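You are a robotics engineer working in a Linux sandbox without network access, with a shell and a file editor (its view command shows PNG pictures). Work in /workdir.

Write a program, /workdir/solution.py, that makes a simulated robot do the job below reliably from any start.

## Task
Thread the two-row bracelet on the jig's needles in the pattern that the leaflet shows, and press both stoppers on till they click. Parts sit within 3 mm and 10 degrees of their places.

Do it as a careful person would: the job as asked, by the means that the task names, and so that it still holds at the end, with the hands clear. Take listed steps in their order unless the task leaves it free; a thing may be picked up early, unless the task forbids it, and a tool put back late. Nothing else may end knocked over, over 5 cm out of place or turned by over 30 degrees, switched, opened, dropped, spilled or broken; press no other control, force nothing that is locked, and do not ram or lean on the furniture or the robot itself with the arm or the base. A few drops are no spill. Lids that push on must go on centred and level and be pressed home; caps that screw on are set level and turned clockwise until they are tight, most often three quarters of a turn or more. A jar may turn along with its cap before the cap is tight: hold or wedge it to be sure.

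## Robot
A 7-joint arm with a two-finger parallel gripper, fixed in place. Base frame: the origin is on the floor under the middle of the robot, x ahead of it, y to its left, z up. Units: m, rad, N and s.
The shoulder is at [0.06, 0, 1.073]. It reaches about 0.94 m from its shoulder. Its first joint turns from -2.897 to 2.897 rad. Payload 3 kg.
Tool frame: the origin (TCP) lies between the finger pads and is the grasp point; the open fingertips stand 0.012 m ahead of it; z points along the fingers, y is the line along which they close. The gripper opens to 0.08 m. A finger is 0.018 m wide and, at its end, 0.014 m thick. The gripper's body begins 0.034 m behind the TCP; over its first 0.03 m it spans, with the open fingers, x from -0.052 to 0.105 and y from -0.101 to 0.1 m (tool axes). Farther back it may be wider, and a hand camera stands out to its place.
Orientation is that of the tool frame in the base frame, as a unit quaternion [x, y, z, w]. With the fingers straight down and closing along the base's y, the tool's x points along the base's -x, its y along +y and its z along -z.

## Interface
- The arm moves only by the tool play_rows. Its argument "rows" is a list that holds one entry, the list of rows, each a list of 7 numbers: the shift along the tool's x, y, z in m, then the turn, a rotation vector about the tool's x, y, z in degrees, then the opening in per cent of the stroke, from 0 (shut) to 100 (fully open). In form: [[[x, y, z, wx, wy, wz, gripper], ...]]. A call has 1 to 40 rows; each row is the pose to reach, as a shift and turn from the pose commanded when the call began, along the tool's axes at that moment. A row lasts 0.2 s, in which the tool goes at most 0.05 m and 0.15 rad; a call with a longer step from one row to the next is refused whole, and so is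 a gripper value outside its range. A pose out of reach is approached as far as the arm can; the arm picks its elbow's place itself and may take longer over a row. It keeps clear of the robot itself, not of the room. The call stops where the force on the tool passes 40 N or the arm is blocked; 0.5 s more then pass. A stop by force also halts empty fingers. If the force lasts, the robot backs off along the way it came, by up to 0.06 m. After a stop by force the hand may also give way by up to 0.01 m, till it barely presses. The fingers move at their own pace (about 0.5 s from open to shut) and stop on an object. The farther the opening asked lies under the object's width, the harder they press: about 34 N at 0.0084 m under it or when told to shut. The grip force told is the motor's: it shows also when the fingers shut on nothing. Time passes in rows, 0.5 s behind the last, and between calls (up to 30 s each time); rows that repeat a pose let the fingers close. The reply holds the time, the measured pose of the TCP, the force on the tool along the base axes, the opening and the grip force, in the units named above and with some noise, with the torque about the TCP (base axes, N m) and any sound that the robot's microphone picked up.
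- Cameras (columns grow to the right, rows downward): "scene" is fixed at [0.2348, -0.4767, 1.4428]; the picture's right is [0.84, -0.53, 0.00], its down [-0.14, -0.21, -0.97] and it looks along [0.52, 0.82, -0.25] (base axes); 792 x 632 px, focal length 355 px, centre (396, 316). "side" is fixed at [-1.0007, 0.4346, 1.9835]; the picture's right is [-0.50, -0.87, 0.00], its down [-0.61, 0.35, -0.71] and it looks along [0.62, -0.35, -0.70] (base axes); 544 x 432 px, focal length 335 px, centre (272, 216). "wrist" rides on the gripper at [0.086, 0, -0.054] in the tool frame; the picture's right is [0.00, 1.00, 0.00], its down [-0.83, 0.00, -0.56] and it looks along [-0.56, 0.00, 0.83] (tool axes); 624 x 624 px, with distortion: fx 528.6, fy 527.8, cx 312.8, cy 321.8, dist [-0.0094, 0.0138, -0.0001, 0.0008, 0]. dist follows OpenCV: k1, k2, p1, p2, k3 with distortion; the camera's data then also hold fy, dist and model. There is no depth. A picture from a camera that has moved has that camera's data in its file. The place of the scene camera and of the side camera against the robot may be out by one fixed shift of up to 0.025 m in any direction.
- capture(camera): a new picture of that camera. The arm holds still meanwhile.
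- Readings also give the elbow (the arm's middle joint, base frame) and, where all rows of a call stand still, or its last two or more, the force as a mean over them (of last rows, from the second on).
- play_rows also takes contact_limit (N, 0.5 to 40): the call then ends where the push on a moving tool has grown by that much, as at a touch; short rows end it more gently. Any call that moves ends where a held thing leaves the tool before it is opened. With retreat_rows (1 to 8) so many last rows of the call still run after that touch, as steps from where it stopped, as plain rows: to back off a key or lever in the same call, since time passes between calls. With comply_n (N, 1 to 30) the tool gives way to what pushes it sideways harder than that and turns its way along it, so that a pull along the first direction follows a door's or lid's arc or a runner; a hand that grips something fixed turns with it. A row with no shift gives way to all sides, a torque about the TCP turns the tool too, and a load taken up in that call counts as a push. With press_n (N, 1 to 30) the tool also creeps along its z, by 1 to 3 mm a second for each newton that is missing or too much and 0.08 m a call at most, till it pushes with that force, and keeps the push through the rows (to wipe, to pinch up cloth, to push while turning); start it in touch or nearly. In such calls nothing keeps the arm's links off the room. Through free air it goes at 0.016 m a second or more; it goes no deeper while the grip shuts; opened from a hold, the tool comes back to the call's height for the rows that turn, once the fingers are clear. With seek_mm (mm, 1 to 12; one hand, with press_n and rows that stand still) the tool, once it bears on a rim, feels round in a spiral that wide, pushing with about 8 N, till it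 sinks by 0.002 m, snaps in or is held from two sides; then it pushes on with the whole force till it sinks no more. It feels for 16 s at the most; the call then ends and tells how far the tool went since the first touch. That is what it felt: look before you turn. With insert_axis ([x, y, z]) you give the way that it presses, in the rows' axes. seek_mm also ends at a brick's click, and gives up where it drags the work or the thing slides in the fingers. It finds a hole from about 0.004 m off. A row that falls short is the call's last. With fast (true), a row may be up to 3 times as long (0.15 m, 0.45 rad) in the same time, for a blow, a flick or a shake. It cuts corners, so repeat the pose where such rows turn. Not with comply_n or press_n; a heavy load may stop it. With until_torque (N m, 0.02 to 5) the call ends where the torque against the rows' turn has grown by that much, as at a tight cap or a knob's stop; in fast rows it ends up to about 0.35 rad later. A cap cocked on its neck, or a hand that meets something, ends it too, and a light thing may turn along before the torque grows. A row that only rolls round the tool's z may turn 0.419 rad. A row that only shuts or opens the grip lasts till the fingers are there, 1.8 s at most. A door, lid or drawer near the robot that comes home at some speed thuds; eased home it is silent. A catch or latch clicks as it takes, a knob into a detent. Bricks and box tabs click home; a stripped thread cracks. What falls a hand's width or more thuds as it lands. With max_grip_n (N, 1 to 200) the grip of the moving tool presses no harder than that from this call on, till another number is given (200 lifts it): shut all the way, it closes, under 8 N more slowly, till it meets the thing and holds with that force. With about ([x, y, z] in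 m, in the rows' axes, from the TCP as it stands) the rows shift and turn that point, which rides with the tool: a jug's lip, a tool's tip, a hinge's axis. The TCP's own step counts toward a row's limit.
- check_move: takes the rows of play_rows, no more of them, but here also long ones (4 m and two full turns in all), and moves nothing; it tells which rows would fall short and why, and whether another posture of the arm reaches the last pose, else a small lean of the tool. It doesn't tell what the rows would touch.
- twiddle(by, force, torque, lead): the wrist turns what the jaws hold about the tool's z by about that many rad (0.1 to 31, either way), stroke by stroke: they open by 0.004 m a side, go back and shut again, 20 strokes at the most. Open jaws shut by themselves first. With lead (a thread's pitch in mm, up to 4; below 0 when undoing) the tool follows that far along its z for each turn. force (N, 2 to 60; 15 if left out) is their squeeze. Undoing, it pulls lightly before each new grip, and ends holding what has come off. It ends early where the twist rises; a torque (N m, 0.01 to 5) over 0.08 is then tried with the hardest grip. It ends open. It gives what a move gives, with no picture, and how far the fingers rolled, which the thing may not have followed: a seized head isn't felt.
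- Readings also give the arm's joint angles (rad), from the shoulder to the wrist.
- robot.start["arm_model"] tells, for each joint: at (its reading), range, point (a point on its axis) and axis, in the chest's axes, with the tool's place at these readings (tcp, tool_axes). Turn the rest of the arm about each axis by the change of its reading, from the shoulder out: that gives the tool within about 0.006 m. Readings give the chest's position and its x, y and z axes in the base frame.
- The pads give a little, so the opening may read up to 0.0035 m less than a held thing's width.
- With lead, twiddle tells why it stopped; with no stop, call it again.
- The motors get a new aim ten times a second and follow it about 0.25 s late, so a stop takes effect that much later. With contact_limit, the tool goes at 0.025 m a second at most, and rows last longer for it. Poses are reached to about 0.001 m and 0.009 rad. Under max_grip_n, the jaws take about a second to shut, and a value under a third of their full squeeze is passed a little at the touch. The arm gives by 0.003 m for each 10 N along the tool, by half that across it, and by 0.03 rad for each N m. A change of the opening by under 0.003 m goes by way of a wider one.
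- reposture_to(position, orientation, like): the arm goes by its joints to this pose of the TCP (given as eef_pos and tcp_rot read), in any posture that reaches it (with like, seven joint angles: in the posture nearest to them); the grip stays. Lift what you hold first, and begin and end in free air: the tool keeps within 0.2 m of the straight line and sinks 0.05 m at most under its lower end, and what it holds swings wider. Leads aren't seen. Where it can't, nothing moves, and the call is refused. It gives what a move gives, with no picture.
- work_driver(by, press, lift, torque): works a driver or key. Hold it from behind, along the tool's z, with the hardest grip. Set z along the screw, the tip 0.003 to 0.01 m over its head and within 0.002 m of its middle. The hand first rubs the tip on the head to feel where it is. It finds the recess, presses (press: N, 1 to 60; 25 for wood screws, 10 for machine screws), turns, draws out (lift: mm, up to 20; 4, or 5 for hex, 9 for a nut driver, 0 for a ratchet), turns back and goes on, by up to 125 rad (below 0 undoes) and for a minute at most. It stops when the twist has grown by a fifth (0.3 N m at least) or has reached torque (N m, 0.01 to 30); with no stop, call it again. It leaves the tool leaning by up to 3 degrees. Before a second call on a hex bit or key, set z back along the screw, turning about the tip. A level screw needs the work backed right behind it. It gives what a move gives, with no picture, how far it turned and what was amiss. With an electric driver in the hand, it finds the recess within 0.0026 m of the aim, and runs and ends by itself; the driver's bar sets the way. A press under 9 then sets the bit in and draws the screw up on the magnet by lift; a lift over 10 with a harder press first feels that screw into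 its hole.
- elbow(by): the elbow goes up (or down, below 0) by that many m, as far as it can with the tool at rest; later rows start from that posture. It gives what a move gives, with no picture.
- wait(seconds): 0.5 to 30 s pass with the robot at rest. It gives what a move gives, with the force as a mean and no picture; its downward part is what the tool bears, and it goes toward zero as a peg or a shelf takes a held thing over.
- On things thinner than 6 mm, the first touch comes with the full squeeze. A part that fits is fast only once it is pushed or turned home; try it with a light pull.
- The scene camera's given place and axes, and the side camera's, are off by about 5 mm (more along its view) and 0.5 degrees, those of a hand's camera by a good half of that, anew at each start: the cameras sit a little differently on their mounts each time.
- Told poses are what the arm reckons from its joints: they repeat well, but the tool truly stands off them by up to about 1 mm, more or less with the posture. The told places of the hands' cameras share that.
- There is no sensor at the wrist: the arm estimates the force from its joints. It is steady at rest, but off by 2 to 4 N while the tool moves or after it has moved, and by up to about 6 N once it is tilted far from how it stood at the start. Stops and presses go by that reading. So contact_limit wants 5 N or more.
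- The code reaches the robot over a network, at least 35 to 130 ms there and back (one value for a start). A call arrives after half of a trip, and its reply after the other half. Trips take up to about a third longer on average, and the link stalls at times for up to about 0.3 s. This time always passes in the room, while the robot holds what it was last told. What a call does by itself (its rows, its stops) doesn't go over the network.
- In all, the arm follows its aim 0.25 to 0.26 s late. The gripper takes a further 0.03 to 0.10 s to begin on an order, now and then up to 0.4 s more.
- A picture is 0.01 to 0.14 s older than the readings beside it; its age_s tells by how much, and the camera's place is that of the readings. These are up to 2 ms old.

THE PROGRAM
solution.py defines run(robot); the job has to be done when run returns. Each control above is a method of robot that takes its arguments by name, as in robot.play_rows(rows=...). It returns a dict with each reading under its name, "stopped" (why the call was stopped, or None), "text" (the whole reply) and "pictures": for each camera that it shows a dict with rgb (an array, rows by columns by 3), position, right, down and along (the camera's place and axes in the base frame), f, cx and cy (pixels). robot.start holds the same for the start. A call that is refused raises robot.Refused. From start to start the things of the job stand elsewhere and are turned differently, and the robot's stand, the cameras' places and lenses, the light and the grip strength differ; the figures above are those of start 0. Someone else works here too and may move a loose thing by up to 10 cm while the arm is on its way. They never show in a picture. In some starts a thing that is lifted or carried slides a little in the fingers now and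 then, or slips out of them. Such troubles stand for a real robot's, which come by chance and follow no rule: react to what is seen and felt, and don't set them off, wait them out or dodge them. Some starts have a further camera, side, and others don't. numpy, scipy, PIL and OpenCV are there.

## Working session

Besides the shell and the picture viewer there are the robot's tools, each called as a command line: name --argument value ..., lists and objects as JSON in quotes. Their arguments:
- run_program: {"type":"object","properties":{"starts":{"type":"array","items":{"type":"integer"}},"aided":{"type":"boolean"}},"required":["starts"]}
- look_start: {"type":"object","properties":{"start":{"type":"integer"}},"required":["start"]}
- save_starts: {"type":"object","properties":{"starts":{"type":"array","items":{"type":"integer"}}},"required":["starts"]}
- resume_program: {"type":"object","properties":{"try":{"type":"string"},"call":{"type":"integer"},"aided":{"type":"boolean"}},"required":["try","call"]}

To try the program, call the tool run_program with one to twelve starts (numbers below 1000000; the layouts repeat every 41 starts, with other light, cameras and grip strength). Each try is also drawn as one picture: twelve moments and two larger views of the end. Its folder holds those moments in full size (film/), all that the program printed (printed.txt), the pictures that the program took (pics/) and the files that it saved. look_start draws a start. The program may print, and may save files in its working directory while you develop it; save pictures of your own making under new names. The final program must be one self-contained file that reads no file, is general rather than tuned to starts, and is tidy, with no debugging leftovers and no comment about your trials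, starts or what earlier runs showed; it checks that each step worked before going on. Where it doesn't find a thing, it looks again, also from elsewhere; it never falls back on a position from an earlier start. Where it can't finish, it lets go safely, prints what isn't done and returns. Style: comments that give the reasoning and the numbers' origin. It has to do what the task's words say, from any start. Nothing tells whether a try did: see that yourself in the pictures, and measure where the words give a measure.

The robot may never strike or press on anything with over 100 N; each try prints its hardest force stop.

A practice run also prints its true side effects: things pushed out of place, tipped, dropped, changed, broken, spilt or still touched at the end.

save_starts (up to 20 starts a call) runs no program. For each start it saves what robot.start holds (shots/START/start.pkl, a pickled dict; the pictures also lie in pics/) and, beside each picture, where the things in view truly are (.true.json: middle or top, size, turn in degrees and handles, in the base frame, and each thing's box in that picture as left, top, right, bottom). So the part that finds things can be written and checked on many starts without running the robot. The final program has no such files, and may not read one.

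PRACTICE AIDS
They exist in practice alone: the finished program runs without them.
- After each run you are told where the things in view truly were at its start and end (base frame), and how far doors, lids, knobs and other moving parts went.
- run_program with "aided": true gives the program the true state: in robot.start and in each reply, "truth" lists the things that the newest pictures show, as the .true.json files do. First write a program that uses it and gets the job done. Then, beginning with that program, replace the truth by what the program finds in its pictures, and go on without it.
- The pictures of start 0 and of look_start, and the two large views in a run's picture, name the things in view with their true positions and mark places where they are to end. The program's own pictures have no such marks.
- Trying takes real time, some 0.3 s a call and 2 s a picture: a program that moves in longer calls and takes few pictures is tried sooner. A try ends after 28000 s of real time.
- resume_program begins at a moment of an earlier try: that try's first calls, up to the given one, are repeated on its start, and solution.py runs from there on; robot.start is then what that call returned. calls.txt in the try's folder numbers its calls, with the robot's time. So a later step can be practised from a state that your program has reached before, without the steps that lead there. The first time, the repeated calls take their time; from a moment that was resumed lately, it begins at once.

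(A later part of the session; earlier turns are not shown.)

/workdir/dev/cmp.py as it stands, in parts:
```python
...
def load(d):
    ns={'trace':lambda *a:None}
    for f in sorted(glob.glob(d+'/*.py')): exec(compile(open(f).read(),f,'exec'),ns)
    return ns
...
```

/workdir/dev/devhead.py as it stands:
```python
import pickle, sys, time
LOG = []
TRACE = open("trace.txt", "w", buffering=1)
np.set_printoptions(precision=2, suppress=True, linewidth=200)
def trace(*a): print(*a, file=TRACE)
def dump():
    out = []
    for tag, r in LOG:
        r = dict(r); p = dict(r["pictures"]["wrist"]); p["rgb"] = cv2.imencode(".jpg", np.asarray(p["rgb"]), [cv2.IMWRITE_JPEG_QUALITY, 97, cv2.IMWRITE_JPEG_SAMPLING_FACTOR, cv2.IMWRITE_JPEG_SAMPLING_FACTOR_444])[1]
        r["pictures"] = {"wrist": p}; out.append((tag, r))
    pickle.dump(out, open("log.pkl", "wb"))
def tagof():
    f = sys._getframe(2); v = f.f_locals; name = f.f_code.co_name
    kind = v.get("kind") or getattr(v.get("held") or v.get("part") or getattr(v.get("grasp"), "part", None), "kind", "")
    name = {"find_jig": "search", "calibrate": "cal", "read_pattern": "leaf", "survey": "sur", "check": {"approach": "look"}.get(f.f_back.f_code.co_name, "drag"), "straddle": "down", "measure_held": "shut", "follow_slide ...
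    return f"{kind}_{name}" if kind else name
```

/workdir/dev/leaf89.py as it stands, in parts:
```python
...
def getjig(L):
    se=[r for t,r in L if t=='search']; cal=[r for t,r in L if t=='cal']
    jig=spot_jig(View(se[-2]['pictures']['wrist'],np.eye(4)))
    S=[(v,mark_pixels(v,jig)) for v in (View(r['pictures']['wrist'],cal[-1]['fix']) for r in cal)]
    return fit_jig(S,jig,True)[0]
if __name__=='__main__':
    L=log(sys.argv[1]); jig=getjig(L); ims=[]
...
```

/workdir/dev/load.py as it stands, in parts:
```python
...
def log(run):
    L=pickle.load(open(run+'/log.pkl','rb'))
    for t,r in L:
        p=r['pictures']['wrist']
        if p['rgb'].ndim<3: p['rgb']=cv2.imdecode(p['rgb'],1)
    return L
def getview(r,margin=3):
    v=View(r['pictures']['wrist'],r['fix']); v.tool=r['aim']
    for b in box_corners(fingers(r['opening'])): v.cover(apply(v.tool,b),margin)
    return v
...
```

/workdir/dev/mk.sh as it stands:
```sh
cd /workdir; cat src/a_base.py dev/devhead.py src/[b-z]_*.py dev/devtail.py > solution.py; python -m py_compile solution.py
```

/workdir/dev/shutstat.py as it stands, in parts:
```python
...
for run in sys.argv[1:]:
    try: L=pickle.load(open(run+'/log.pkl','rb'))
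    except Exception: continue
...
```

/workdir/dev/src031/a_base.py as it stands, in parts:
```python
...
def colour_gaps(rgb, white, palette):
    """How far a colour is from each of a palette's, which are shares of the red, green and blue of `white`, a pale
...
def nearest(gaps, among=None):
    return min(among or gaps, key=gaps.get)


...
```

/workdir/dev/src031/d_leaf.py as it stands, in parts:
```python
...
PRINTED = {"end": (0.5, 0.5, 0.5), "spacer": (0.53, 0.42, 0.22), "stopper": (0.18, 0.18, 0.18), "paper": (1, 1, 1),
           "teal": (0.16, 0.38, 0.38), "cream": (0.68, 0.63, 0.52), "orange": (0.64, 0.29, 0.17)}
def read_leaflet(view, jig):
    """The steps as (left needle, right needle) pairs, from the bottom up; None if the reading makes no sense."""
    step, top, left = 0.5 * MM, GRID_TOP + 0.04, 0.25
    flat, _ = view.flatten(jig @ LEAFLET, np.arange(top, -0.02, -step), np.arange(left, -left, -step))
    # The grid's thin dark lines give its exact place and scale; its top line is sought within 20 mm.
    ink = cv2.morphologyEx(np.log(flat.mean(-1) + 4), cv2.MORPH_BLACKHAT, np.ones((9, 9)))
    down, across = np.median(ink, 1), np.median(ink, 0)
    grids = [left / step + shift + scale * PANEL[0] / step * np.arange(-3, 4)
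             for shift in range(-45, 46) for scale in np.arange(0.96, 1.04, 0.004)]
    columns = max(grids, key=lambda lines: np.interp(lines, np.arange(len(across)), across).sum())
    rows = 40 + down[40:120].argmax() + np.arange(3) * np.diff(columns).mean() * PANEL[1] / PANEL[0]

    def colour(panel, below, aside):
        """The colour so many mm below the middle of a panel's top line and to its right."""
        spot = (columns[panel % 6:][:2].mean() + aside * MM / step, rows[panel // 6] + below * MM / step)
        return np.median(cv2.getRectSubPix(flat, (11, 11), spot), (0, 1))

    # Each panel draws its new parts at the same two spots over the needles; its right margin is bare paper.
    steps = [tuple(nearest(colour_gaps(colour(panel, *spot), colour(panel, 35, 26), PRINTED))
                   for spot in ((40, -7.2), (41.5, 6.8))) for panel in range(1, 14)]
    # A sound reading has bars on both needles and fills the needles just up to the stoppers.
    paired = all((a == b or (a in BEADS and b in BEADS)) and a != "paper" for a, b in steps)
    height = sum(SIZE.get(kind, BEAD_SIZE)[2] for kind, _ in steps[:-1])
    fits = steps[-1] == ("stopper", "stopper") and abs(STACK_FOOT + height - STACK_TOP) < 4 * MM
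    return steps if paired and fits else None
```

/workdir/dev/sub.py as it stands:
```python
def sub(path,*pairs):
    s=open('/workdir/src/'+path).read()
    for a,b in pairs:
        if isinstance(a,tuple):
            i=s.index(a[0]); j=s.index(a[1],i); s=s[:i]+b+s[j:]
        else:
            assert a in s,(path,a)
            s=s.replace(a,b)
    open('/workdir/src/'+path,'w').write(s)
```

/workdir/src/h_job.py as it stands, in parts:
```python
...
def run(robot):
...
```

View /workdir/dev/a.png

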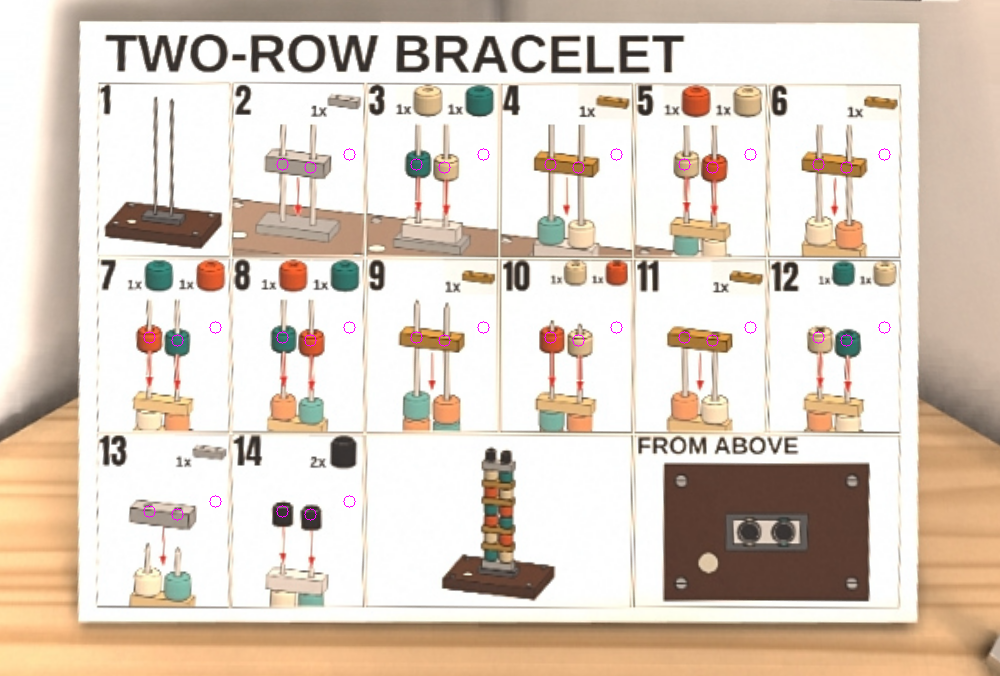

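```bash
cd /workdir; cat > /tmp/p.py <<'E'
exec(open('dev/sub.py').read())
sub('d_leaf.py',(('    steps = [tuple(nearest(','    # A sound reading'),
'''    drawn = np.array([[colour(panel, 40, -7.2), colour(panel, 41.5, 6.8)] for panel in range(1, 14)])
    papers = np.array([[colour(panel, 35, 26)] for panel in range(1, 14)])
    for _ in range(3):  # over-exposed paper hides the light's cast, so each reading's bulk corrects the next one
        steps = [tuple(nearest(colour_gaps(rgb, paper, PRINTED)) for rgb in pair) for pair, [paper] in zip(drawn, papers)]
        papers *= np.median(drawn / papers / [[PRINTED[kind] for kind in step] for step in steps], (0, 1))
'''))
E
python /tmp/p.py; cat > dev/leafall.py <<'E'
exec(open('dev/leaf89.py').read().split("if __name__")[0])
from multiprocessing import Pool
src=open('src/d_leaf.py').read().replace("    return steps if paired and fits else None","    G=[sorted(colour_gaps(rgb,paper,PRINTED).values())[:2] for pair,[paper] in zip(drawn,papers) for rgb in pair]\n    return (steps if paired and fits else None), min(b-a for a,b in G), max(a for a,b in G)")
exec(src)
def one(run):
    L=pickle.load(open(run+'/log.pkl','rb'))
    keep=[(t,r) for t,r in L if t in('leaf','search','cal')]
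    for t,r in keep: p=r['pictures']['wrist']; p['rgb']=cv2.imdecode(p['rgb'],1)
    rs=[r for t,r in keep if t=='leaf']
    if not rs: return run+' none'
    jig=L[0][1]['jig'] if 'jig' in L[0][1] else getjig(keep)
    o=[]
    for g in ((1,1,1),(1.45,1.3,1.1),(1.2,1.3,1.5),(.6,.6,.6)):
        v=getview(rs[0]); v.rgb=np.clip(v.rgb*np.float32(g),0,255)
        s,m,w=read_leaflet(v,jig); o.append(('ok' if s and ''.join(a[0]+b[0] for a,b in s)=='eetcsscossottossocsscteess' else 'BAD' if s else 'none')+f' {m:.2f} {w:.2f}')
    return run[5:]+' '+' | '.join(o)
with Pool(6) as p:
    for o in p.imap(one,sys.argv[1:]): print(o)
E
python dev/leafall.py runs/03[123]_*; awk 'length>120' src/d_leaf.py
```

```text
031_start54 ok 0.13 0.08 | ok 0.09 0.14 | ok 0.10 0.14 | ok 0.12 0.11
031_start55 ok 0.16 0.08 | ok 0.12 0.07 | ok 0.15 0.08 | ok 0.16 0.09
031_start56 ok 0.16 0.08 | ok 0.14 0.12 | ok 0.16 0.10 | ok 0.14 0.09
031_start57 ok 0.15 0.10 | ok 0.09 0.10 | ok 0.14 0.13 | ok 0.14 0.13
031_start58 ok 0.16 0.07 | ok 0.17 0.07 | none 0.00 0.17 | ok 0.16 0.07
031_start59 ok 0.16 0.07 | ok 0.11 0.08 | ok 0.14 0.06 | ok 0.15 0.08
031_start60 ok 0.13 0.08 | ok 0.06 0.11 | ok 0.12 0.06 | ok 0.12 0.09
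031_start61 ok 0.16 0.09 | ok 0.12 0.09 | ok 0.16 0.07 | ok 0.14 0.10
031_start62 ok 0.16 0.07 | ok 0.13 0.13 | ok 0.15 0.08 | ok 0.16 0.07
031_start63 ok 0.16 0.10 | ok 0.06 0.17 | ok 0.12 0.12 | ok 0.15 0.11
runs/031_start64 none
031_start65 ok 0.14 0.09 | ok 0.14 0.08 | ok 0.13 0.06 | ok 0.14 0.09
032_start56 ok 0.16 0.07 | ok 0.14 0.12 | ok 0.16 0.09 | ok 0.16 0.07
032_start61 ok 0.15 0.09 | ok 0.08 0.11 | ok 0.14 0.10 | ok 0.13 0.10
032_start62 ok 0.17 0.07 | ok 0.14 0.13 | ok 0.15 0.09 | ok 0.17 0.07
032_start63 ok 0.15 0.11 | ok 0.05 0.18 | ok 0.12 0.12 | ok 0.15 0.11
032_start64 ok 0.12 0.12 | ok 0.05 0.17 | ok 0.14 0.09 | ok 0.11 0.13
032_start66 ok 0.16 0.08 | ok 0.15 0.08 | ok 0.15 0.06 | ok 0.16 0.08
032_start67 ok 0.15 0.08 | ok 0.15 0.08 | ok 0.14 0.08 | ok 0.15 0.08
032_start68 ok 0.16 0.10 | ok 0.14 0.09 | ok 0.12 0.12 | ok 0.16 0.10
032_start82 ok 0.15 0.08 | ok 0.15 0.09 | ok 0.14 0.08 | ok 0.15 0.08
032_start83 ok 0.15 0.09 | ok 0.08 0.09 | ok 0.15 0.10 | ok 0.15 0.10
032_start84 ok 0.11 0.06 | ok 0.03 0.12 | ok 0.11 0.07 | ok 0.10 0.09
032_start85 ok 0.16 0.09 | ok 0.16 0.10 | ok 0.15 0.08 | ok 0.15 0.09
runs/033_start86 none
033_start87 ok 0.17 0.10 | ok 0.16 0.13 | ok 0.15 0.12 | ok 0.16 0.08
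033_start88 ok 0.15 0.08 | ok 0.15 0.07 | ok 0.15 0.07 | ok 0.15 0.08
033_start89 ok 0.15 0.08 | ok 0.08 0.09 | none 0.02 0.43 | ok 0.15 0.09
033_start90 ok 0.16 0.07 | ok 0.15 0.11 | ok 0.14 0.10 | ok 0.15 0.08
033_start91 ok 0.15 0.09 | ok 0.14 0.12 | ok 0.14 0.08 | ok 0.14 0.10
033_start92 ok 0.14 0.08 | ok 0.14 0.10 | ok 0.12 0.10 | ok 0.14 0.09
033_start93 ok 0.17 0.07 | ok 0.14 0.10 | ok 0.12 0.12 | ok 0.16 0.08
033_start94 ok 0.15 0.08 | ok 0.12 0.08 | ok 0.13 0.08 | ok 0.15 0.09
033_start95 ok 0.16 0.07 | ok 0.16 0.08 | ok 0.16 0.08 | ok 0.16 0.08
033_start96 ok 0.17 0.08 | ok 0.17 0.08 | ok 0.17 0.06 | ok 0.17 0.09
033_start97 ok 0.16 0.08 | ok 0.16 0.09 | ok 0.14 0.08 | ok 0.15 0.08
        steps = [tuple(nearest(colour_gaps(rgb, paper, PRINTED)) for rgb in pair) for pair, [paper] in zip(drawn, papers)]
```

```bash
cd /workdir; cat > /tmp/p.py <<'E'
exec(open('dev/sub.py').read())
sub('d_leaf.py',('''        steps = [tuple(nearest(colour_gaps(rgb, paper, PRINTED)) for rgb in pair) for pair, [paper] in zip(drawn, papers)]
''','''        steps = [tuple(nearest(colour_gaps(rgb, paper, PRINTED)) for rgb in pair)
                 for pair, [paper] in zip(drawn, papers)]
'''))
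E
python /tmp/p.py; sh dev/mk.sh; cat dev/sum.sh; for s in 87 88 90 91 92 93 94 95 96 97; do sh dev/sum.sh runs/033_start$s; done 2>&1 | cut -c1-200 | head -90
```

```text
cd /workdir
for d in "$@"; do echo "== $d  $(grep -c '^shut' $d/trace.txt) picks"; awk '
/^FETCH/{f=$0; shown=0}
function hdr(){ if(!shown){print substr(f,1,150); shown=1} }
/^above/{ab=$0}
/^  look/{lk=$2}
/^SLID/{hdr(); print "   SLID #" lk, ab}
/^(MISS|NOT|NOCLICK|seen False|SET|SHIFT|BLOCK|RELE|RESU|RECL|REPL|REFU|CORN|ELBOWX)/{hdr(); print "   #" lk, $0}
/^  play/ && (!/None$/ || / row [0-9]+ \(/) && !/changed by as much/{hdr(); print "   #" lk, substr($0,1,220)}
/^placed/ && ($4<0.5 || $5>0.38 || $3>2 || $3<-2){hdr(); print "   #" lk, $0}
' $d/trace.txt; done
== runs/033_start87  21 picks
FETCH end [ -61.44 -197.46    9.  ] yaw=37 pitch=0 skew=0 w=14 aside=0.0 lift=0 slack=6.0 gap=18.5 body=40 reach=91 cost=0.2
   #19   play 17 [503.5 282.7 933.9] [ 90.1  -1.5 117. ] [0.4, -0.9, 1.0] 0.0 83.2   stopped in row 11: the held thing left the tool; the commanded pose is now the measured one
   #19 RELEASED by itself end
FETCH end [-158.9  -325.87    5.  ] yaw=28 pitch=-8 skew=0 w=14 aside=2.3 lift=0 slack=6.0 gap=16.5 body=23 reach=10 cost=2.4
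   SLID #30 above [0.25 0.01 1.78] 0.7
FETCH spacer [-164.58 -251.37    4.  ] yaw=-130 pitch=16 skew=0 w=12 aside=-6.8 lift=0 slack=6.0 gap=24.3 body=27 reach=30 cost=2.5
   SLID #85 above [-0.44  0.01  1.56] 3.7
FETCH spacer [  53.39 -430.81    4.  ] yaw=-106 pitch=-8 skew=-20 w=12 aside=4.5 lift=0 slack=6.0 gap=15.0 body=19 reach=116 cost=3.6
   #101 SHIFT cream [ 9.82 71.03  7.43] [15.   25.98  0.  ]
FETCH cream [24.18 93.88  7.43] yaw=20 pitch=16 skew=0 w=17 aside=0.0 lift=0 slack=6.0 gap=13.0 body=18 reach=144 cost=2.1
   #108 SHIFT teal [ 95.95 400.58   7.42] [ -0. -90.   0.]
FETCH end [ -19.62 -129.13   10.92] yaw=-74 pitch=-25 skew=0 w=39 aside=1.5 lift=0 slack=6.0 gap=7.0 body=8 reach=76 cost=2.1
   #117 seen False [ -19.62 -129.13   10.92] 0.8 0.0 False
FETCH end [ -13.39 -133.94   12.12] yaw=-82 pitch=-25 skew=0 w=39 aside=1.5 lift=0 slack=6.0 gap=3.8 body=9 reach=60 cost=2.0
   #118 SET DOWN end [ -17.48 -215.17   15.38] 0.1
== runs/033_start88  20 picks
FETCH end [-92.5  -85.61   5.  ] yaw=79 pitch=0 skew=0 w=14 aside=0.0 lift=0 slack=6.0 gap=15.5 body=28 reach=39 cost=0.4
   SLID #21 above [-0.    0.01  1.3 ] 0.6
== runs/033_start90  20 picks
FETCH cream [-122.69   34.75    7.43] yaw=30 pitch=0 skew=0 w=17 aside=0.0 lift=0 slack=6.0 gap=1000.0 body=25 reach=105 cost=0.1
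   #92 CORNERED [2.847, -1.124, -1.648, 2.599, -1.396, 1.154, -0.634]
== runs/033_start91  20 picks
FETCH spacer [ 157.88 -365.32    4.  ] yaw=-140 pitch=-8 skew=30 w=12 aside=4.5 lift=0 slack=6.0 gap=33.4 body=17 reach=78 cost=5.0
   SLID #92 above [-0.13  0.   -0.9 ] 3.5
== runs/033_start92  20 picks
FETCH teal [ 92.34 413.2    7.43] yaw=-45 pitch=0 skew=0 w=17 aside=0.0 lift=0 slack=6.0 gap=21.6 body=24 reach=67 cost=0.2
   #58 BLOCK gone [0.   0.03 1.12] 0.03
FETCH teal [ 92.15 413.56   7.43] yaw=-45 pitch=0 skew=0 w=17 aside=0.0 lift=0 slack=6.0 gap=21.8 body=24 reach=67 cost=0.2
   #99 seen False [ 92.15 413.56   7.43] 0.88 0.94 True
FETCH end [ 160.54 -343.95    5.  ] yaw=-153 pitch=-8 skew=30 w=14 aside=2.3 lift=0 slack=6.0 gap=1000.0 body=20 reach=73 cost=4.5
   #109 placed end -2.1 0.73 0.08
== runs/033_start93  20 picks
FETCH cream [-120.74   79.67    7.43] yaw=-0 pitch=0 skew=0 w=17 aside=0.0 lift=0 slack=6.0 gap=13.5 body=32 reach=144 cost=0.0
   #28 BLOCK gone [ 0.   -0.93 -0.71] 0.05
FETCH spacer [  64.89 -243.97    8.  ] yaw=-91 pitch=0 skew=6 w=39 aside=-6.0 lift=0 slack=6.0 gap=3.0 body=39 reach=124 cost=4.6
   SLID #77 above [-0.   -0.01  1.64] 1.1
FETCH spacer [  22.04 -428.95    4.  ] yaw=-152 pitch=0 skew=-30 w=12 aside=9.0 lift=0 slack=4.0 gap=1.7 body=32 reach=81 cost=6.6
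   #89 BLOCK 5.1
   #89 SHIFT spacer [  22.05 -428.69    4.  ] [ -0. -30.   0.]
   #90   play 7 [ 595.8 -318.3  758.8] [12.6  9.1 -1.4] [0.0, 1.4, 0.3] 0.014 550.2   stopped in row 5: the force on the tool passed its limit at 40 N (the readings are from after the stop); the comma
FETCH spacer [  22.68 -439.86    4.  ] yaw=-123 pitch=0 skew=0 w=12 aside=6.8 lift=0 slack=6.0 gap=4.2 body=35 reach=111 cost=1.1
   #96 RESURVEY cream
   #103 RESURVEY cream
FETCH cream [-157.71   32.57    7.43] yaw=-0 pitch=0 skew=0 w=17 aside=0.0 lift=0 slack=6.0 gap=1000.0 body=38 reach=98 cost=0.0
   #115 placed cream -1.2 0.49 0.01
   #115 SHIFT teal [-88.58 379.74  11.43] [ 15.   -25.98   0.  ]
== runs/033_start94  20 picks
== runs/033_start95  21 picks
FETCH end [  16.54 -329.02    9.  ] yaw=-62 pitch=0 skew=0 w=14 aside=0.0 lift=0 slack=6.0 gap=21.8 body=35 reach=155 cost=0.3
   SLID #21 above [0.   0.   1.46] 2.1
FETCH spacer [-147.21  -17.94    4.  ] yaw=61 pitch=0 skew=0 w=12 aside=0.0 lift=0 slack=6.0 gap=55.1 body=29 reach=68 cost=0.3
   #50   play 21 [356.  456.3 933.3] [-92.6  70.1 146.5] [-2.0, 1.0, -1.9] 0.0 258.9   stopped in row 10: the held thing left the tool; the commanded pose is now the measured one
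   #50 RELEASED by itself spacer
== runs/033_start96  20 picks
== runs/033_start97  20 picks
FETCH cream [-99.48  32.37   7.43] yaw=35 pitch=0 skew=0 w=17 aside=0.0 lift=0 slack=6.0 gap=16.4 body=27 reach=48 cost=0.2
   SLID #40 above [-0.   -0.    3.54] 0.0
```

run_program --starts '[86,89,218,150,247,136,220,137,102,215,98,190]' --aided true

```text
start 86: the program ran to its end; ended at 132 s after 168 calls; force stops 0; side effects: none; picture: runs/040_start86/film.png
truly, at the start (base frame, m): end bar middle [0.396, 0.324, 0.745], turned 85.0 degrees; teal barrel bead middle [0.175, 0.408, 0.747], turned 4.0 degrees; cream barrel bead middle [0.342, 0.475, 0.747], turned -30.0 degrees; spacer bar middle [0.519, 0.263, 0.748], turned 64.0 degrees; cream barrel bead middle [0.074, 0.523, 0.747], turned 78.0 degrees; orange barrel bead middle [0.281, 0.742, 0.747], turned -69.0 degrees; spacer bar middle [0.699, 0.314, 0.744], turned 98.0 degrees; orange barrel bead middle [0.009, 0.605, 0.747], turned -45.0 degrees; teal barrel bead middle [0.331, 0.315, 0.747], turned 133.0 degrees; spacer bar middle [0.629, 0.339, 0.744], turned -141.0 degrees; orange barrel bead middle [0.208, 0.588, 0.751], turned 139.0 degrees; cream barrel bead middle [0.028, 0.654, 0.747], turned 144.0 degrees; spacer bar middle [0.291, 0.373, 0.744], turned -139.0 degrees; cream barrel bead middle [0.224, 0.39, 0.747], turned -106.0 degrees; end bar middle [0.388, 0.25, 0.745], turned 9.0 degrees; bead stopper middle [0.664, 0.039, 0.747], turned -39.0 degrees
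truly, at the end (base frame, m): end bar middle [0.396, 0.324, 0.745], turned 85.0 degrees; teal barrel bead middle [0.175, 0.408, 0.747], turned 4.0 degrees; cream barrel bead middle [0.342, 0.475, 0.747], turned -30.0 degrees; spacer bar middle [0.519, 0.263, 0.748], turned 64.0 degrees; cream barrel bead middle [0.074, 0.523, 0.747], turned 78.0 degrees; orange barrel bead middle [0.281, 0.742, 0.747], turned -69.0 degrees; spacer bar middle [0.699, 0.314, 0.744], turned 98.0 degrees; orange barrel bead middle [0.009, 0.605, 0.747], turned -45.0 degrees; teal barrel bead middle [0.114, 0.722, 0.747], turned -41.0 degrees; orange barrel bead middle [0.356, 0.61, 0.747], turned -10.0 degrees; spacer bar middle [0.629, 0.339, 0.744], turned -141.0 degrees; orange barrel bead middle [0.208, 0.588, 0.751], turned 139.0 degrees; cream barrel bead middle [0.028, 0.654, 0.747], turned 144.0 degrees; spacer bar middle [0.291, 0.373, 0.744], turned -139.0 degrees; cream barrel bead middle [0.224, 0.39, 0.747], turned -106.0 degrees; teal barrel bead middle [0.215, 0.77, 0.747], turned -154.0 degrees
Not done: the leaflet's steps from number 2 on, because the jig was not found

start 89: the program ran to its end; ended at 654 s after 482 calls; force stops 0; side effects: none; picture: runs/040_start89/film.png
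truly, at the start (base frame, m): end bar middle [0.18, -0.642, 0.749], turned 140.0 degrees; teal barrel bead middle [0.677, -0.064, 0.747], turned 149.0 degrees; cream barrel bead middle [0.462, -0.11, 0.747], turned 95.0 degrees; spacer bar middle [0.344, -0.473, 0.744], turned 146.0 degrees; cream barrel bead middle [0.623, -0.123, 0.751], turned 17.0 degrees; orange barrel bead middle [0.786, -0.172, 0.747], turned 67.0 degrees; spacer bar middle [0.277, -0.765, 0.744], turned -57.0 degrees; orange barrel bead middle [0.434, -0.273, 0.747], turned 86.0 degrees; teal barrel bead middle [0.358, -0.318, 0.747], turned -26.0 degrees; teal barrel bead middle [0.339, -0.375, 0.747], turned 136.0 degrees; orange barrel bead middle [0.589, -0.002, 0.747], turned 0.0 degrees; spacer bar middle [0.274, -0.37, 0.744], turned 171.0 degrees; orange barrel bead middle [0.688, -0.322, 0.747], turned 16.0 degrees; cream barrel bead middle [0.3, -0.305, 0.747], turned 22.0 degrees; spacer bar middle [0.153, -0.429, 0.744], turned 70.0 degrees; cream barrel bead middle [0.405, -0.334, 0.747], turned 134.0 degrees
truly, at the end (base frame, m): end bar middle [0.406, -0.406, 0.896], turned -135.0 degrees; teal barrel bead middle [0.413, -0.399, 0.777], turned 150.0 degrees; cream barrel bead middle [0.413, -0.399, 0.8], turned 95.0 degrees; spacer bar middle [0.406, -0.405, 0.849], turned 45.0 degrees; cream barrel bead middle [0.399, -0.414, 0.777], turned 22.0 degrees; orange barrel bead middle [0.413, -0.399, 0.861], turned 111.0 degrees; spacer bar middle [0.406, -0.405, 0.872], turned 45.0 degrees; orange barrel bead middle [0.399, -0.414, 0.838], turned 85.0 degrees; teal barrel bead middle [0.412, -0.399, 0.838], turned 51.0 degrees; teal barrel bead middle [0.399, -0.412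, 0.883], turned -144.0 degrees; orange barrel bead middle [0.399, -0.413, 0.8], turned -35.0 degrees; spacer bar middle [0.406, -0.406, 0.811], turned -135.0 degrees; orange barrel bead middle [0.413, -0.398, 0.823], turned 35.0 degrees; cream barrel bead middle [0.399, -0.413, 0.861], turned 21.0 degrees; spacer bar middle [0.406, -0.406, 0.789], turned 45.0 degrees; cream barrel bead middle [0.413, -0.399, 0.883], turned 43.0 degrees
The bracelet is threaded as the leaflet shows, and both stoppers have clicked.

start 218: the program ran to its end; ended at 672 s after 491 calls; force stops 0; side effects: none; picture: runs/040_start218/film.png
truly, at the start (base frame, m): end bar middle [0.6, 0.234, 0.749], turned 73.0 degrees; teal barrel bead middle [0.142, 0.833, 0.747], turned 14.0 degrees; cream barrel bead middle [0.296, 0.72, 0.747], turned 153.0 degrees; spacer bar middle [0.358, 0.242, 0.744], turned 168.0 degrees; cream barrel bead middle [0.31, 0.277, 0.747], turned -161.0 degrees; orange barrel bead middle [0.333, 0.364, 0.747], turned -103.0 degrees; spacer bar middle [0.264, 0.339, 0.744], turned 16.0 degrees; orange barrel bead middle [0.237, 0.405, 0.747], turned -14.0 degrees; teal barrel bead middle [0.1, 0.722, 0.751], turned 134.0 degrees; teal barrel bead middle [0.076, 0.529, 0.747], turned -73.0 degrees; orange barrel bead middle [0.299, 0.509, 0.747], turned 44.0 degrees; spacer bar middle [0.393, 0.184, 0.744], turned -57.0 degrees; orange barrel bead middle [0.26, 0.506, 0.747], turned 125.0 degrees; cream barrel bead middle [0.082, 0.81, 0.747], turned -23.0 degrees; spacer bar middle [0.629, 0.096, 0.744], turned -138.0 degrees; cream barrel bead middle [0.268, 0.599, 0.751], turned -55.0 degrees
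truly, at the end (base frame, m): end bar middle [0.356, 0.455, 0.765], turned 135.0 degrees; teal barrel bead middle [0.363, 0.449, 0.883], turned 59.0 degrees; cream barrel bead middle [0.348, 0.463, 0.8], turned -102.0 degrees; spacer bar middle [0.356, 0.455, 0.872], turned 134.0 degrees; cream barrel bead middle [0.364, 0.448, 0.777], turned -161.0 degrees; orange barrel bead middle [0.348, 0.463, 0.823], turned -49.0 degrees; spacer bar middle [0.355, 0.456, 0.811], turned -45.0 degrees; orange barrel bead middle [0.363, 0.449, 0.8], turned -33.0 degrees; teal barrel bead middle [0.348, 0.463, 0.838], turned -174.0 degrees; teal barrel bead middle [0.349, 0.463, 0.777], turned -33.0 degrees; orange barrel bead middle [0.349, 0.463, 0.861], turned 38.0 degrees; spacer bar middle [0.356, 0.456, 0.789], turned -45.0 degrees; orange barrel bead middle [0.362, 0.449, 0.838], turned 140.0 degrees; cream barrel bead middle [0.363, 0.449, 0.861], turned 2.0 degrees; spacer bar middle [0.355, 0.456, 0.849], turned -46.0 degrees; cream barrel bead middle [0.348, 0.462, 0.883], turned -6.0 degrees
The bracelet is threaded as the leaflet shows, and both stoppers have clicked.

start 150: the program ran to its end; ended at 781 s after 541 calls; force stops 1, the hardest at 40 N; side effects: none; picture: runs/040_start150/film.png
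truly, at the start (base frame, m): end bar middle [0.362, -0.173, 0.745], turned 51.0 degrees; teal barrel bead middle [0.881, -0.018, 0.747], turned 159.0 degrees; cream barrel bead middle [0.64, 0.152, 0.747], turned 141.0 degrees; spacer bar middle [0.262, -0.384, 0.748], turned -67.0 degrees; cream barrel bead middle [0.575, 0.083, 0.747], turned 59.0 degrees; orange barrel bead middle [0.503, 0.022, 0.747], turned 15.0 degrees; spacer bar middle [0.427, -0.191, 0.744], turned -48.0 degrees; orange barrel bead middle [0.778, 0.135, 0.747], turned -30.0 degrees; teal barrel bead middle [0.765, -0.133, 0.747], turned 51.0 degrees; teal barrel bead middle [0.405, -0.116, 0.747], turned -18.0 degrees; orange barrel bead middle [0.538, -0.123, 0.747], turned -116.0 degrees; spacer bar middle [0.218, -0.305, 0.744], turned -111.0 degrees; orange barrel bead middle [0.706, 0.204, 0.747], turned 21.0 degrees; cream barrel bead middle [0.483, -0.109, 0.747], turned -87.0 degrees; spacer bar middle [0.475, -0.056, 0.744], turned 157.0 degrees; cream barrel bead middle [0.822, -0.076, 0.747], turned 119.0 degrees
truly, at the end (base frame, m): end bar middle [0.506, -0.205, 0.896], turned -135.0 degrees; teal barrel bead middle [0.499, -0.212, 0.883], turned -152.0 degrees; cream barrel bead middle [0.499, -0.213, 0.777], turned 152.0 degrees; spacer bar middle [0.506, -0.205, 0.849], turned -135.0 degrees; cream barrel bead middle [0.513, -0.199, 0.8], turned 61.0 degrees; orange barrel bead middle [0.513, -0.198, 0.823], turned 15.0 degrees; spacer bar middle [0.507, -0.206, 0.872], turned 45.0 degrees; orange barrel bead middle [0.499, -0.212, 0.8], turned -17.0 degrees; teal barrel bead middle [0.499, -0.212, 0.823], turned 99.0 degrees; teal barrel bead middle [0.513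, -0.198, 0.777], turned -20.0 degrees; orange barrel bead middle [0.513, -0.198, 0.861], turned -119.0 degrees; spacer bar middle [0.505, -0.206, 0.789], turned -135.0 degrees; orange barrel bead middle [0.499, -0.212, 0.838], turned 21.0 degrees; cream barrel bead middle [0.513, -0.198, 0.883], turned 3.0 degrees; spacer bar middle [0.506, -0.205, 0.811], turned -135.0 degrees; cream barrel bead middle [0.499, -0.213, 0.861], turned 127.0 degrees
The bracelet is threaded as the leaflet shows, and both stoppers have clicked.

start 247: the program ran to its end; ended at 718 s after 511 calls; force stops 0; side effects: none; picture: runs/040_start247/film.png
truly, at the start (base frame, m): end bar middle [0.625, -0.138, 0.749], turned 135.0 degrees; teal barrel bead middle [0.676, 0.417, 0.747], turned 156.0 degrees; cream barrel bead middle [0.487, -0.018, 0.747], turned -112.0 degrees; spacer bar middle [0.566, -0.232, 0.748], turned 93.0 degrees; cream barrel bead middle [0.583, 0.516, 0.747], turned -50.0 degrees; orange barrel bead middle [0.446, 0.1, 0.747], turned -177.0 degrees; spacer bar middle [0.405, 0.028, 0.744], turned -70.0 degrees; orange barrel bead middle [0.677, 0.51, 0.747], turned -104.0 degrees; teal barrel bead middle [0.585, 0.376, 0.751], turned -175.0 degrees; teal barrel bead middle [0.504, 0.095, 0.747], turned -45.0 degrees; orange barrel bead middle [0.445, 0.268, 0.747], turned -114.0 degrees; spacer bar middle [0.438, -0.1, 0.744], turned 115.0 degrees; orange barrel bead middle [0.432, 0.144, 0.747], turned -173.0 degrees; cream barrel bead middle [0.447, 0.207, 0.747], turned 70.0 degrees; spacer bar middle [0.441, -0.191, 0.744], turned 83.0 degrees; cream barrel bead middle [0.41, 0.341, 0.747], turned -166.0 degrees
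truly, at the end (base frame, m): end bar middle [0.574, 0.071, 0.765], turned 91.0 degrees; teal barrel bead middle [0.574, 0.081, 0.838], turned -152.0 degrees; cream barrel bead middle [0.574, 0.061, 0.777], turned -112.0 degrees; spacer bar middle [0.574, 0.071, 0.789], turned 90.0 degrees; cream barrel bead middle [0.574, 0.06, 0.861], turned -36.0 degrees; orange barrel bead middle [0.573, 0.081, 0.823], turned 158.0 degrees; spacer bar middle [0.574, 0.071, 0.811], turned -91.0 degrees; orange barrel bead middle [0.575, 0.081, 0.861], turned -59.0 degrees; teal barrel bead middle [0.574, 0.081, 0.777], turned -177.0 degrees; teal barrel bead middle [0.574, 0.061, 0.883], turned 45.0 degrees; orange barrel bead middle [0.574, 0.06, 0.838], turned -23.0 degrees; spacer bar middle [0.574, 0.07, 0.849], turned 90.0 degrees; orange barrel bead middle [0.573, 0.061, 0.8], turned -173.0 degrees; cream barrel bead middle [0.573, 0.08, 0.883], turned 156.0 degrees; spacer bar middle [0.573, 0.071, 0.872], turned 90.0 degrees; cream barrel bead middle [0.574, 0.081, 0.8], turned -165.0 degrees
The bracelet is threaded as the leaflet shows, and both stoppers have clicked.

start 136: the program ran to its end; ended at 677 s after 480 calls; force stops 0; side effects: none; picture: runs/040_start136/film.png
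truly, at the start (base frame, m): end bar middle [0.6, 0.234, 0.749], turned 73.0 degrees; teal barrel bead middle [0.142, 0.833, 0.747], turned 14.0 degrees; cream barrel bead middle [0.296, 0.72, 0.747], turned 153.0 degrees; spacer bar middle [0.358, 0.242, 0.744], turned 168.0 degrees; cream barrel bead middle [0.31, 0.277, 0.747], turned -161.0 degrees; orange barrel bead middle [0.333, 0.364, 0.747], turned -103.0 degrees; spacer bar middle [0.264, 0.339, 0.744], turned 16.0 degrees; orange barrel bead middle [0.237, 0.405, 0.747], turned -14.0 degrees; teal barrel bead middle [0.1, 0.722, 0.751], turned 134.0 degrees; teal barrel bead middle [0.076, 0.529, 0.747], turned -73.0 degrees; orange barrel bead middle [0.299, 0.509, 0.747], turned 44.0 degrees; spacer bar middle [0.393, 0.184, 0.744], turned -57.0 degrees; orange barrel bead middle [0.26, 0.506, 0.747], turned 125.0 degrees; cream barrel bead middle [0.082, 0.81, 0.747], turned -23.0 degrees; spacer bar middle [0.629, 0.096, 0.744], turned -138.0 degrees; cream barrel bead middle [0.268, 0.599, 0.751], turned -55.0 degrees
truly, at the end (base frame, m): end bar middle [0.356, 0.456, 0.765], turned 135.0 degrees; teal barrel bead middle [0.362, 0.449, 0.883], turned 60.0 degrees; cream barrel bead middle [0.349, 0.463, 0.8], turned -104.0 degrees; spacer bar middle [0.356, 0.455, 0.872], turned 134.0 degrees; cream barrel bead middle [0.362, 0.449, 0.777], turned -161.0 degrees; orange barrel bead middle [0.348, 0.463, 0.823], turned -48.0 degrees; spacer bar middle [0.356, 0.455, 0.811], turned -45.0 degrees; orange barrel bead middle [0.363, 0.448, 0.8], turned -33.0 degrees; teal barrel bead middle [0.349, 0.463, 0.777], turned 134.0 degrees; teal barrel bead middle [0.362, 0.449, 0.823], turned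 -27.0 degrees; orange barrel bead middle [0.349, 0.463, 0.861], turned 38.0 degrees; spacer bar middle [0.355, 0.456, 0.789], turned -45.0 degrees; orange barrel bead middle [0.362, 0.449, 0.838], turned 140.0 degrees; cream barrel bead middle [0.363, 0.448, 0.861], turned 1.0 degrees; spacer bar middle [0.356, 0.455, 0.849], turned -43.0 degrees; cream barrel bead middle [0.349, 0.464, 0.883], turned -112.0 degrees
The bracelet is threaded as the leaflet shows, and both stoppers have clicked.

start 220: the program ran to its end; ended at 658 s after 475 calls; force stops 0; side effects: none; picture: runs/040_start220/film.png
truly, at the start (base frame, m): end bar middle [0.363, -0.179, 0.745], turned 101.0 degrees; teal barrel bead middle [0.491, 0.012, 0.747], turned -175.0 degrees; cream barrel bead middle [0.529, 0.292, 0.751], turned 170.0 degrees; spacer bar middle [0.478, -0.247, 0.748], turned -14.0 degrees; cream barrel bead middle [0.538, 0.074, 0.751], turned 104.0 degrees; orange barrel bead middle [0.348, -0.101, 0.747], turned 84.0 degrees; spacer bar middle [0.549, -0.355, 0.748], turned 94.0 degrees; orange barrel bead middle [0.362, 0.188, 0.747], turned -124.0 degrees; teal barrel bead middle [0.342, 0.259, 0.747], turned 148.0 degrees; teal barrel bead middle [0.661, 0.188, 0.747], turned 119.0 degrees; orange barrel bead middle [0.36, 0.35, 0.747], turned -73.0 degrees; spacer bar middle [0.435, -0.07, 0.744], turned -98.0 degrees; orange barrel bead middle [0.334, -0.014, 0.747], turned -82.0 degrees; cream barrel bead middle [0.404, -0.038, 0.747], turned -35.0 degrees; spacer bar middle [0.653, -0.313, 0.744], turned -127.0 degrees; cream barrel bead middle [0.364, 0.288, 0.747], turned 38.0 degrees
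truly, at the end (base frame, m): end bar middle [0.503, -0.07, 0.765], turned 90.0 degrees; teal barrel bead middle [0.503, -0.08, 0.883], turned -36.0 degrees; spacer bar middle [0.503, -0.07, 0.789], turned 90.0 degrees; cream barrel bead middle [0.504, -0.06, 0.883], turned 105.0 degrees; spacer bar middle [0.503, -0.071, 0.811], turned 91.0 degrees; orange barrel bead middle [0.503, -0.06, 0.823], turned -67.0 degrees; teal barrel bead middle [0.503, -0.06, 0.777], turned 148.0 degrees; spacer bar middle [0.503, -0.071, 0.872], turned -90.0 degrees; orange barrel bead middle [0.504, -0.06, 0.861], turned -37.0 degrees; cream barrel bead middle [0.504, -0.061, 0.8], turned -69.0 degrees; spacer bar middle [0.504, -0.07, 0.849], turned -90.0 degrees; teal barrel bead middle [0.504, -0.06, 0.838], turned -150.0 degrees; end bar middle [0.503, -0.071, 0.896], turned -90.0 degrees; bead stopper middle [0.503, -0.081, 0.909], turned 55.0 degrees; bead stopper middle [0.503, -0.061, 0.909], turned -56.0 degrees; leaflet middle [0.787, -0.07, 0.873], turned -90.0 degrees
The bracelet is threaded as the leaflet shows, and both stoppers have clicked.

start 137: the program ran to its end; ended at 716 s after 507 calls; force stops 0; side effects: none; picture: runs/040_start137/film.png
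truly, at the start (base frame, m): end bar middle [0.668, -0.214, 0.749], turned -3.0 degrees; teal barrel bead middle [0.581, 0.138, 0.747], turned 83.0 degrees; cream barrel bead middle [0.556, 0.326, 0.751], turned -123.0 degrees; spacer bar middle [0.581, -0.341, 0.748], turned 68.0 degrees; cream barrel bead middle [0.468, 0.485, 0.747], turned -136.0 degrees; orange barrel bead middle [0.46, 0.441, 0.747], turned 64.0 degrees; spacer bar middle [0.636, -0.361, 0.748], turned 129.0 degrees; teal barrel bead middle [0.58, 0.482, 0.747], turned 1.0 degrees; teal barrel bead middle [0.525, -0.054, 0.747], turned 139.0 degrees; orange barrel bead middle [0.515, 0.192, 0.751], turned 180.0 degrees; spacer bar middle [0.485, 0.114, 0.744], turned 9.0 degrees; cream barrel bead middle [0.551, 0.219, 0.751], turned 75.0 degrees; spacer bar middle [0.671, -0.087, 0.744], turned 130.0 degrees; cream barrel bead middle [0.619, 0.183, 0.751], turned -173.0 degrees; teal barrel bead middle [0.482, 0.046, 0.747], turned -58.0 degrees; end bar middle [0.543, 0.02, 0.745], turned -94.0 degrees
truly, at the end (base frame, m): end bar middle [0.609, 0.035, 0.896], turned 90.0 degrees; teal barrel bead middle [0.609, 0.046, 0.838], turned 103.0 degrees; cream barrel bead middle [0.609, 0.045, 0.8], turned -109.0 degrees; spacer bar middle [0.609, 0.035, 0.789], turned 90.0 degrees; cream barrel bead middle [0.609, 0.025, 0.861], turned -135.0 degrees; orange barrel bead middle [0.609, 0.025, 0.8], turned 65.0 degrees; spacer bar middle [0.609, 0.035, 0.811], turned 91.0 degrees; orange barrel bead middle [0.609, 0.026, 0.838], turned -156.0 degrees; teal barrel bead middle [0.609, 0.046, 0.777], turned 2.0 degrees; teal barrel bead middle [0.609, 0.026, 0.823], turned 140.0 degrees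; orange barrel bead middle [0.61, 0.046, 0.861], turned -119.0 degrees; spacer bar middle [0.609, 0.036, 0.849], turned 90.0 degrees; orange barrel bead middle [0.61, 0.045, 0.823], turned -36.0 degrees; cream barrel bead middle [0.609, 0.026, 0.777], turned 73.0 degrees; spacer bar middle [0.61, 0.035, 0.872], turned 90.0 degrees; cream barrel bead middle [0.609, 0.046, 0.883], turned -173.0 degrees
The bracelet is threaded as the leaflet shows, and both stoppers have clicked.

start 102: the program ran to its end; ended at 671 s after 483 calls; force stops 0; side effects: none; picture: runs/040_start102/film.png
truly, at the start (base frame, m): end bar middle [0.484, -0.093, 0.749], turned -114.0 degrees; teal barrel bead middle [0.281, 0.363, 0.747], turned -123.0 degrees; cream barrel bead middle [0.313, 0.285, 0.747], turned -24.0 degrees; spacer bar middle [0.389, -0.226, 0.744], turned -144.0 degrees; cream barrel bead middle [0.408, 0.518, 0.751], turned 156.0 degrees; orange barrel bead middle [0.294, 0.502, 0.747], turned -116.0 degrees; spacer bar middle [0.285, -0.03, 0.744], turned -72.0 degrees; orange barrel bead middle [0.576, 0.588, 0.747], turned 36.0 degrees; teal barrel bead middle [0.551, 0.629, 0.747], turned -143.0 degrees; teal barrel bead middle [0.336, 0.656, 0.747], turned 147.0 degrees; orange barrel bead middle [0.419, 0.653, 0.747], turned -101.0 degrees; spacer bar middle [0.365, -0.1, 0.748], turned -26.0 degrees; orange barrel bead middle [0.586, 0.523, 0.747], turned -59.0 degrees; cream barrel bead middle [0.345, 0.533, 0.751], turned -20.0 degrees; spacer bar middle [0.594, -0.036, 0.744], turned 158.0 degrees; cream barrel bead middle [0.281, 0.587, 0.747], turned -158.0 degrees
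truly, at the end (base frame, m): end bar middle [0.433, 0.212, 0.896], turned 90.0 degrees; spacer bar middle [0.432, 0.212, 0.789], turned -90.0 degrees; cream barrel bead middle [0.433, 0.203, 0.777], turned 156.0 degrees; orange barrel bead middle [0.432, 0.203, 0.838], turned 174.0 degrees; spacer bar middle [0.432, 0.212, 0.872], turned -90.0 degrees; orange barrel bead middle [0.432, 0.222, 0.861], turned 81.0 degrees; teal barrel bead middle [0.432, 0.202, 0.883], turned -99.0 degrees; spacer bar middle [0.432, 0.212, 0.811], turned -88.0 degrees; orange barrel bead middle [0.432, 0.223, 0.823], turned -34.0 degrees; cream barrel bead middle [0.432, 0.223, 0.883], turned 54.0 degrees; spacer bar middle [0.432, 0.212, 0.849], turned 90.0 degrees; teal barrel bead middle [0.433, 0.222, 0.838], turned -114.0 degrees; end bar middle [0.432, 0.212, 0.765], turned -90.0 degrees; bead stopper middle [0.432, 0.222, 0.909], turned -104.0 degrees; bead stopper middle [0.432, 0.202, 0.909], turned -105.0 degrees; leaflet middle [0.716, 0.212, 0.873], turned -90.0 degrees
The bracelet is threaded as the leaflet shows, and both stoppers have clicked.

start 215: the program ran to its end; ended at 707 s after 485 calls; force stops 0; side effects: none; picture: runs/040_start215/film.png
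truly, at the start (base frame, m): end bar middle [0.577, -0.271, 0.749], turned 107.0 degrees; teal barrel bead middle [0.459, 0.055, 0.747], turned -150.0 degrees; cream barrel bead middle [0.457, 0.359, 0.751], turned -108.0 degrees; spacer bar middle [0.56, -0.213, 0.748], turned -28.0 degrees; cream barrel bead middle [0.583, 0.333, 0.751], turned -40.0 degrees; orange barrel bead middle [0.403, 0.415, 0.747], turned -104.0 degrees; spacer bar middle [0.518, -0.081, 0.744], turned -113.0 degrees; orange barrel bead middle [0.496, 0.175, 0.751], turned 42.0 degrees; teal barrel bead middle [0.507, 0.11, 0.747], turned -147.0 degrees; teal barrel bead middle [0.632, 0.449, 0.747], turned 114.0 degrees; orange barrel bead middle [0.557, 0.123, 0.747], turned 41.0 degrees; spacer bar middle [0.453, -0.051, 0.744], turned 39.0 degrees; orange barrel bead middle [0.638, 0.262, 0.747], turned -180.0 degrees; cream barrel bead middle [0.432, 0.46, 0.747], turned 87.0 degrees; spacer bar middle [0.386, 0.056, 0.744], turned -27.0 degrees; cream barrel bead middle [0.406, 0.155, 0.747], turned 154.0 degrees
truly, at the end (base frame, m): end bar middle [0.538, 0.035, 0.765], turned 90.0 degrees; teal barrel bead middle [0.539, 0.046, 0.838], turned -56.0 degrees; cream barrel bead middle [0.538, 0.026, 0.861], turned -173.0 degrees; spacer bar middle [0.538, 0.035, 0.849], turned -91.0 degrees; cream barrel bead middle [0.538, 0.045, 0.883], turned 36.0 degrees; orange barrel bead middle [0.538, 0.046, 0.823], turned -170.0 degrees; spacer bar middle [0.539, 0.036, 0.789], turned -90.0 degrees; orange barrel bead middle [0.539, 0.025, 0.838], turned 42.0 degrees; teal barrel bead middle [0.539, 0.026, 0.883], turned -137.0 degrees; teal barrel bead middle [0.538, 0.026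, 0.823], turned 159.0 degrees; orange barrel bead middle [0.539, 0.046, 0.861], turned 11.0 degrees; spacer bar middle [0.538, 0.035, 0.811], turned 89.0 degrees; orange barrel bead middle [0.539, 0.025, 0.8], turned -114.0 degrees; cream barrel bead middle [0.539, 0.025, 0.777], turned 87.0 degrees; spacer bar middle [0.538, 0.036, 0.872], turned -90.0 degrees; cream barrel bead middle [0.538, 0.045, 0.8], turned 174.0 degrees
The bracelet is threaded as the leaflet shows, and both stoppers have clicked.

start 98: the program ran to its end; ended at 691 s after 497 calls; force stops 0; side effects: none; picture: runs/040_start98/film.png
truly, at the start (base frame, m): end bar middle [0.76, -0.201, 0.745], turned 145.0 degrees; teal barrel bead middle [0.557, 0.171, 0.747], turned 116.0 degrees; cream barrel bead middle [0.613, 0.329, 0.751], turned -5.0 degrees; spacer bar middle [0.723, -0.093, 0.744], turned 51.0 degrees; cream barrel bead middle [0.74, 0.313, 0.747], turned -67.0 degrees; orange barrel bead middle [0.465, 0.068, 0.747], turned -39.0 degrees; spacer bar middle [0.525, 0.089, 0.744], turned 153.0 degrees; orange barrel bead middle [0.656, 0.462, 0.751], turned -22.0 degrees; teal barrel bead middle [0.578, 0.515, 0.751], turned 103.0 degrees; teal barrel bead middle [0.46, 0.127, 0.747], turned -79.0 degrees; orange barrel bead middle [0.519, 0.297, 0.751], turned -93.0 degrees; spacer bar middle [0.689, -0.315, 0.744], turned -173.0 degrees; orange barrel bead middle [0.749, 0.369, 0.747], turned -158.0 degrees; cream barrel bead middle [0.473, 0.22, 0.747], turned -62.0 degrees; spacer bar middle [0.593, -0.001, 0.744], turned 153.0 degrees; cream barrel bead middle [0.719, 0.525, 0.747], turned -21.0 degrees
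truly, at the end (base frame, m): end bar middle [0.609, 0.106, 0.896], turned -90.0 degrees; teal barrel bead middle [0.61, 0.097, 0.883], turned -110.0 degrees; cream barrel bead middle [0.609, 0.096, 0.777], turned -5.0 degrees; spacer bar middle [0.61, 0.105, 0.849], turned 90.0 degrees; cream barrel bead middle [0.609, 0.116, 0.8], turned 8.0 degrees; orange barrel bead middle [0.609, 0.096, 0.8], turned -39.0 degrees; spacer bar middle [0.61, 0.106, 0.811], turned -90.0 degrees; orange barrel bead middle [0.609, 0.115, 0.823], turned 58.0 degrees; teal barrel bead middle [0.609, 0.115, 0.777], turned 92.0 degrees; teal barrel bead middle [0.609, 0.096, 0.823], turned -79.0 degrees; orange barrel bead middle [0.609, 0.115, 0.861], turned -94.0 degrees; spacer bar middle [0.609, 0.106, 0.872], turned 90.0 degrees; orange barrel bead middle [0.609, 0.096, 0.838], turned -172.0 degrees; cream barrel bead middle [0.609, 0.096, 0.861], turned 39.0 degrees; spacer bar middle [0.609, 0.105, 0.789], turned 90.0 degrees; cream barrel bead middle [0.609, 0.115, 0.883], turned 34.0 degrees
The bracelet is threaded as the leaflet shows, and both stoppers have clicked.

start 190: the program ran to its end; ended at 710 s after 519 calls; force stops 0; side effects: none; picture: runs/040_start190/film.png
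truly, at the start (base frame, m): end bar middle [0.496, -0.009, 0.745], turned -82.0 degrees; teal barrel bead middle [0.463, 0.266, 0.747], turned -141.0 degrees; cream barrel bead middle [0.54, 0.484, 0.747], turned 39.0 degrees; spacer bar middle [0.441, 0.111, 0.744], turned -43.0 degrees; cream barrel bead middle [0.772, 0.261, 0.747], turned 39.0 degrees; orange barrel bead middle [0.745, 0.444, 0.747], turned -128.0 degrees; spacer bar middle [0.46, -0.155, 0.744], turned 46.0 degrees; orange barrel bead middle [0.462, 0.042, 0.747], turned 45.0 degrees; teal barrel bead middle [0.526, 0.127, 0.747], turned 107.0 degrees; teal barrel bead middle [0.615, 0.471, 0.747], turned -65.0 degrees; orange barrel bead middle [0.572, 0.449, 0.747], turned -11.0 degrees; spacer bar middle [0.637, -0.272, 0.748], turned -172.0 degrees; orange barrel bead middle [0.467, 0.446, 0.747], turned -76.0 degrees; cream barrel bead middle [0.555, 0.216, 0.751], turned -178.0 degrees; spacer bar middle [0.731, -0.183, 0.744], turned -151.0 degrees; cream barrel bead middle [0.499, 0.079, 0.747], turned 110.0 degrees
truly, at the end (base frame, m): end bar middle [0.609, 0.035, 0.765], turned -90.0 degrees; teal barrel bead middle [0.609, 0.026, 0.823], turned -141.0 degrees; cream barrel bead middle [0.609, 0.046, 0.8], turned 39.0 degrees; spacer bar middle [0.61, 0.035, 0.789], turned -90.0 degrees; cream barrel bead middle [0.61, 0.046, 0.883], turned 151.0 degrees; orange barrel bead middle [0.61, 0.045, 0.861], turned -82.0 degrees; spacer bar middle [0.609, 0.035, 0.872], turned 91.0 degrees; orange barrel bead middle [0.609, 0.045, 0.823], turned 46.0 degrees; teal barrel bead middle [0.609, 0.046, 0.777], turned 108.0 degrees; teal barrel bead middle [0.61, 0.046, 0.838],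 turned -55.0 degrees; orange barrel bead middle [0.61, 0.026, 0.8], turned -12.0 degrees; spacer bar middle [0.61, 0.035, 0.849], turned -90.0 degrees; orange barrel bead middle [0.61, 0.026, 0.838], turned -75.0 degrees; cream barrel bead middle [0.61, 0.025, 0.777], turned -177.0 degrees; spacer bar middle [0.61, 0.035, 0.811], turned -90.0 degrees; cream barrel bead middle [0.61, 0.026, 0.861], turned 79.0 degrees
The bracelet is threaded as the leaflet shows, and both stoppers have clicked.
```

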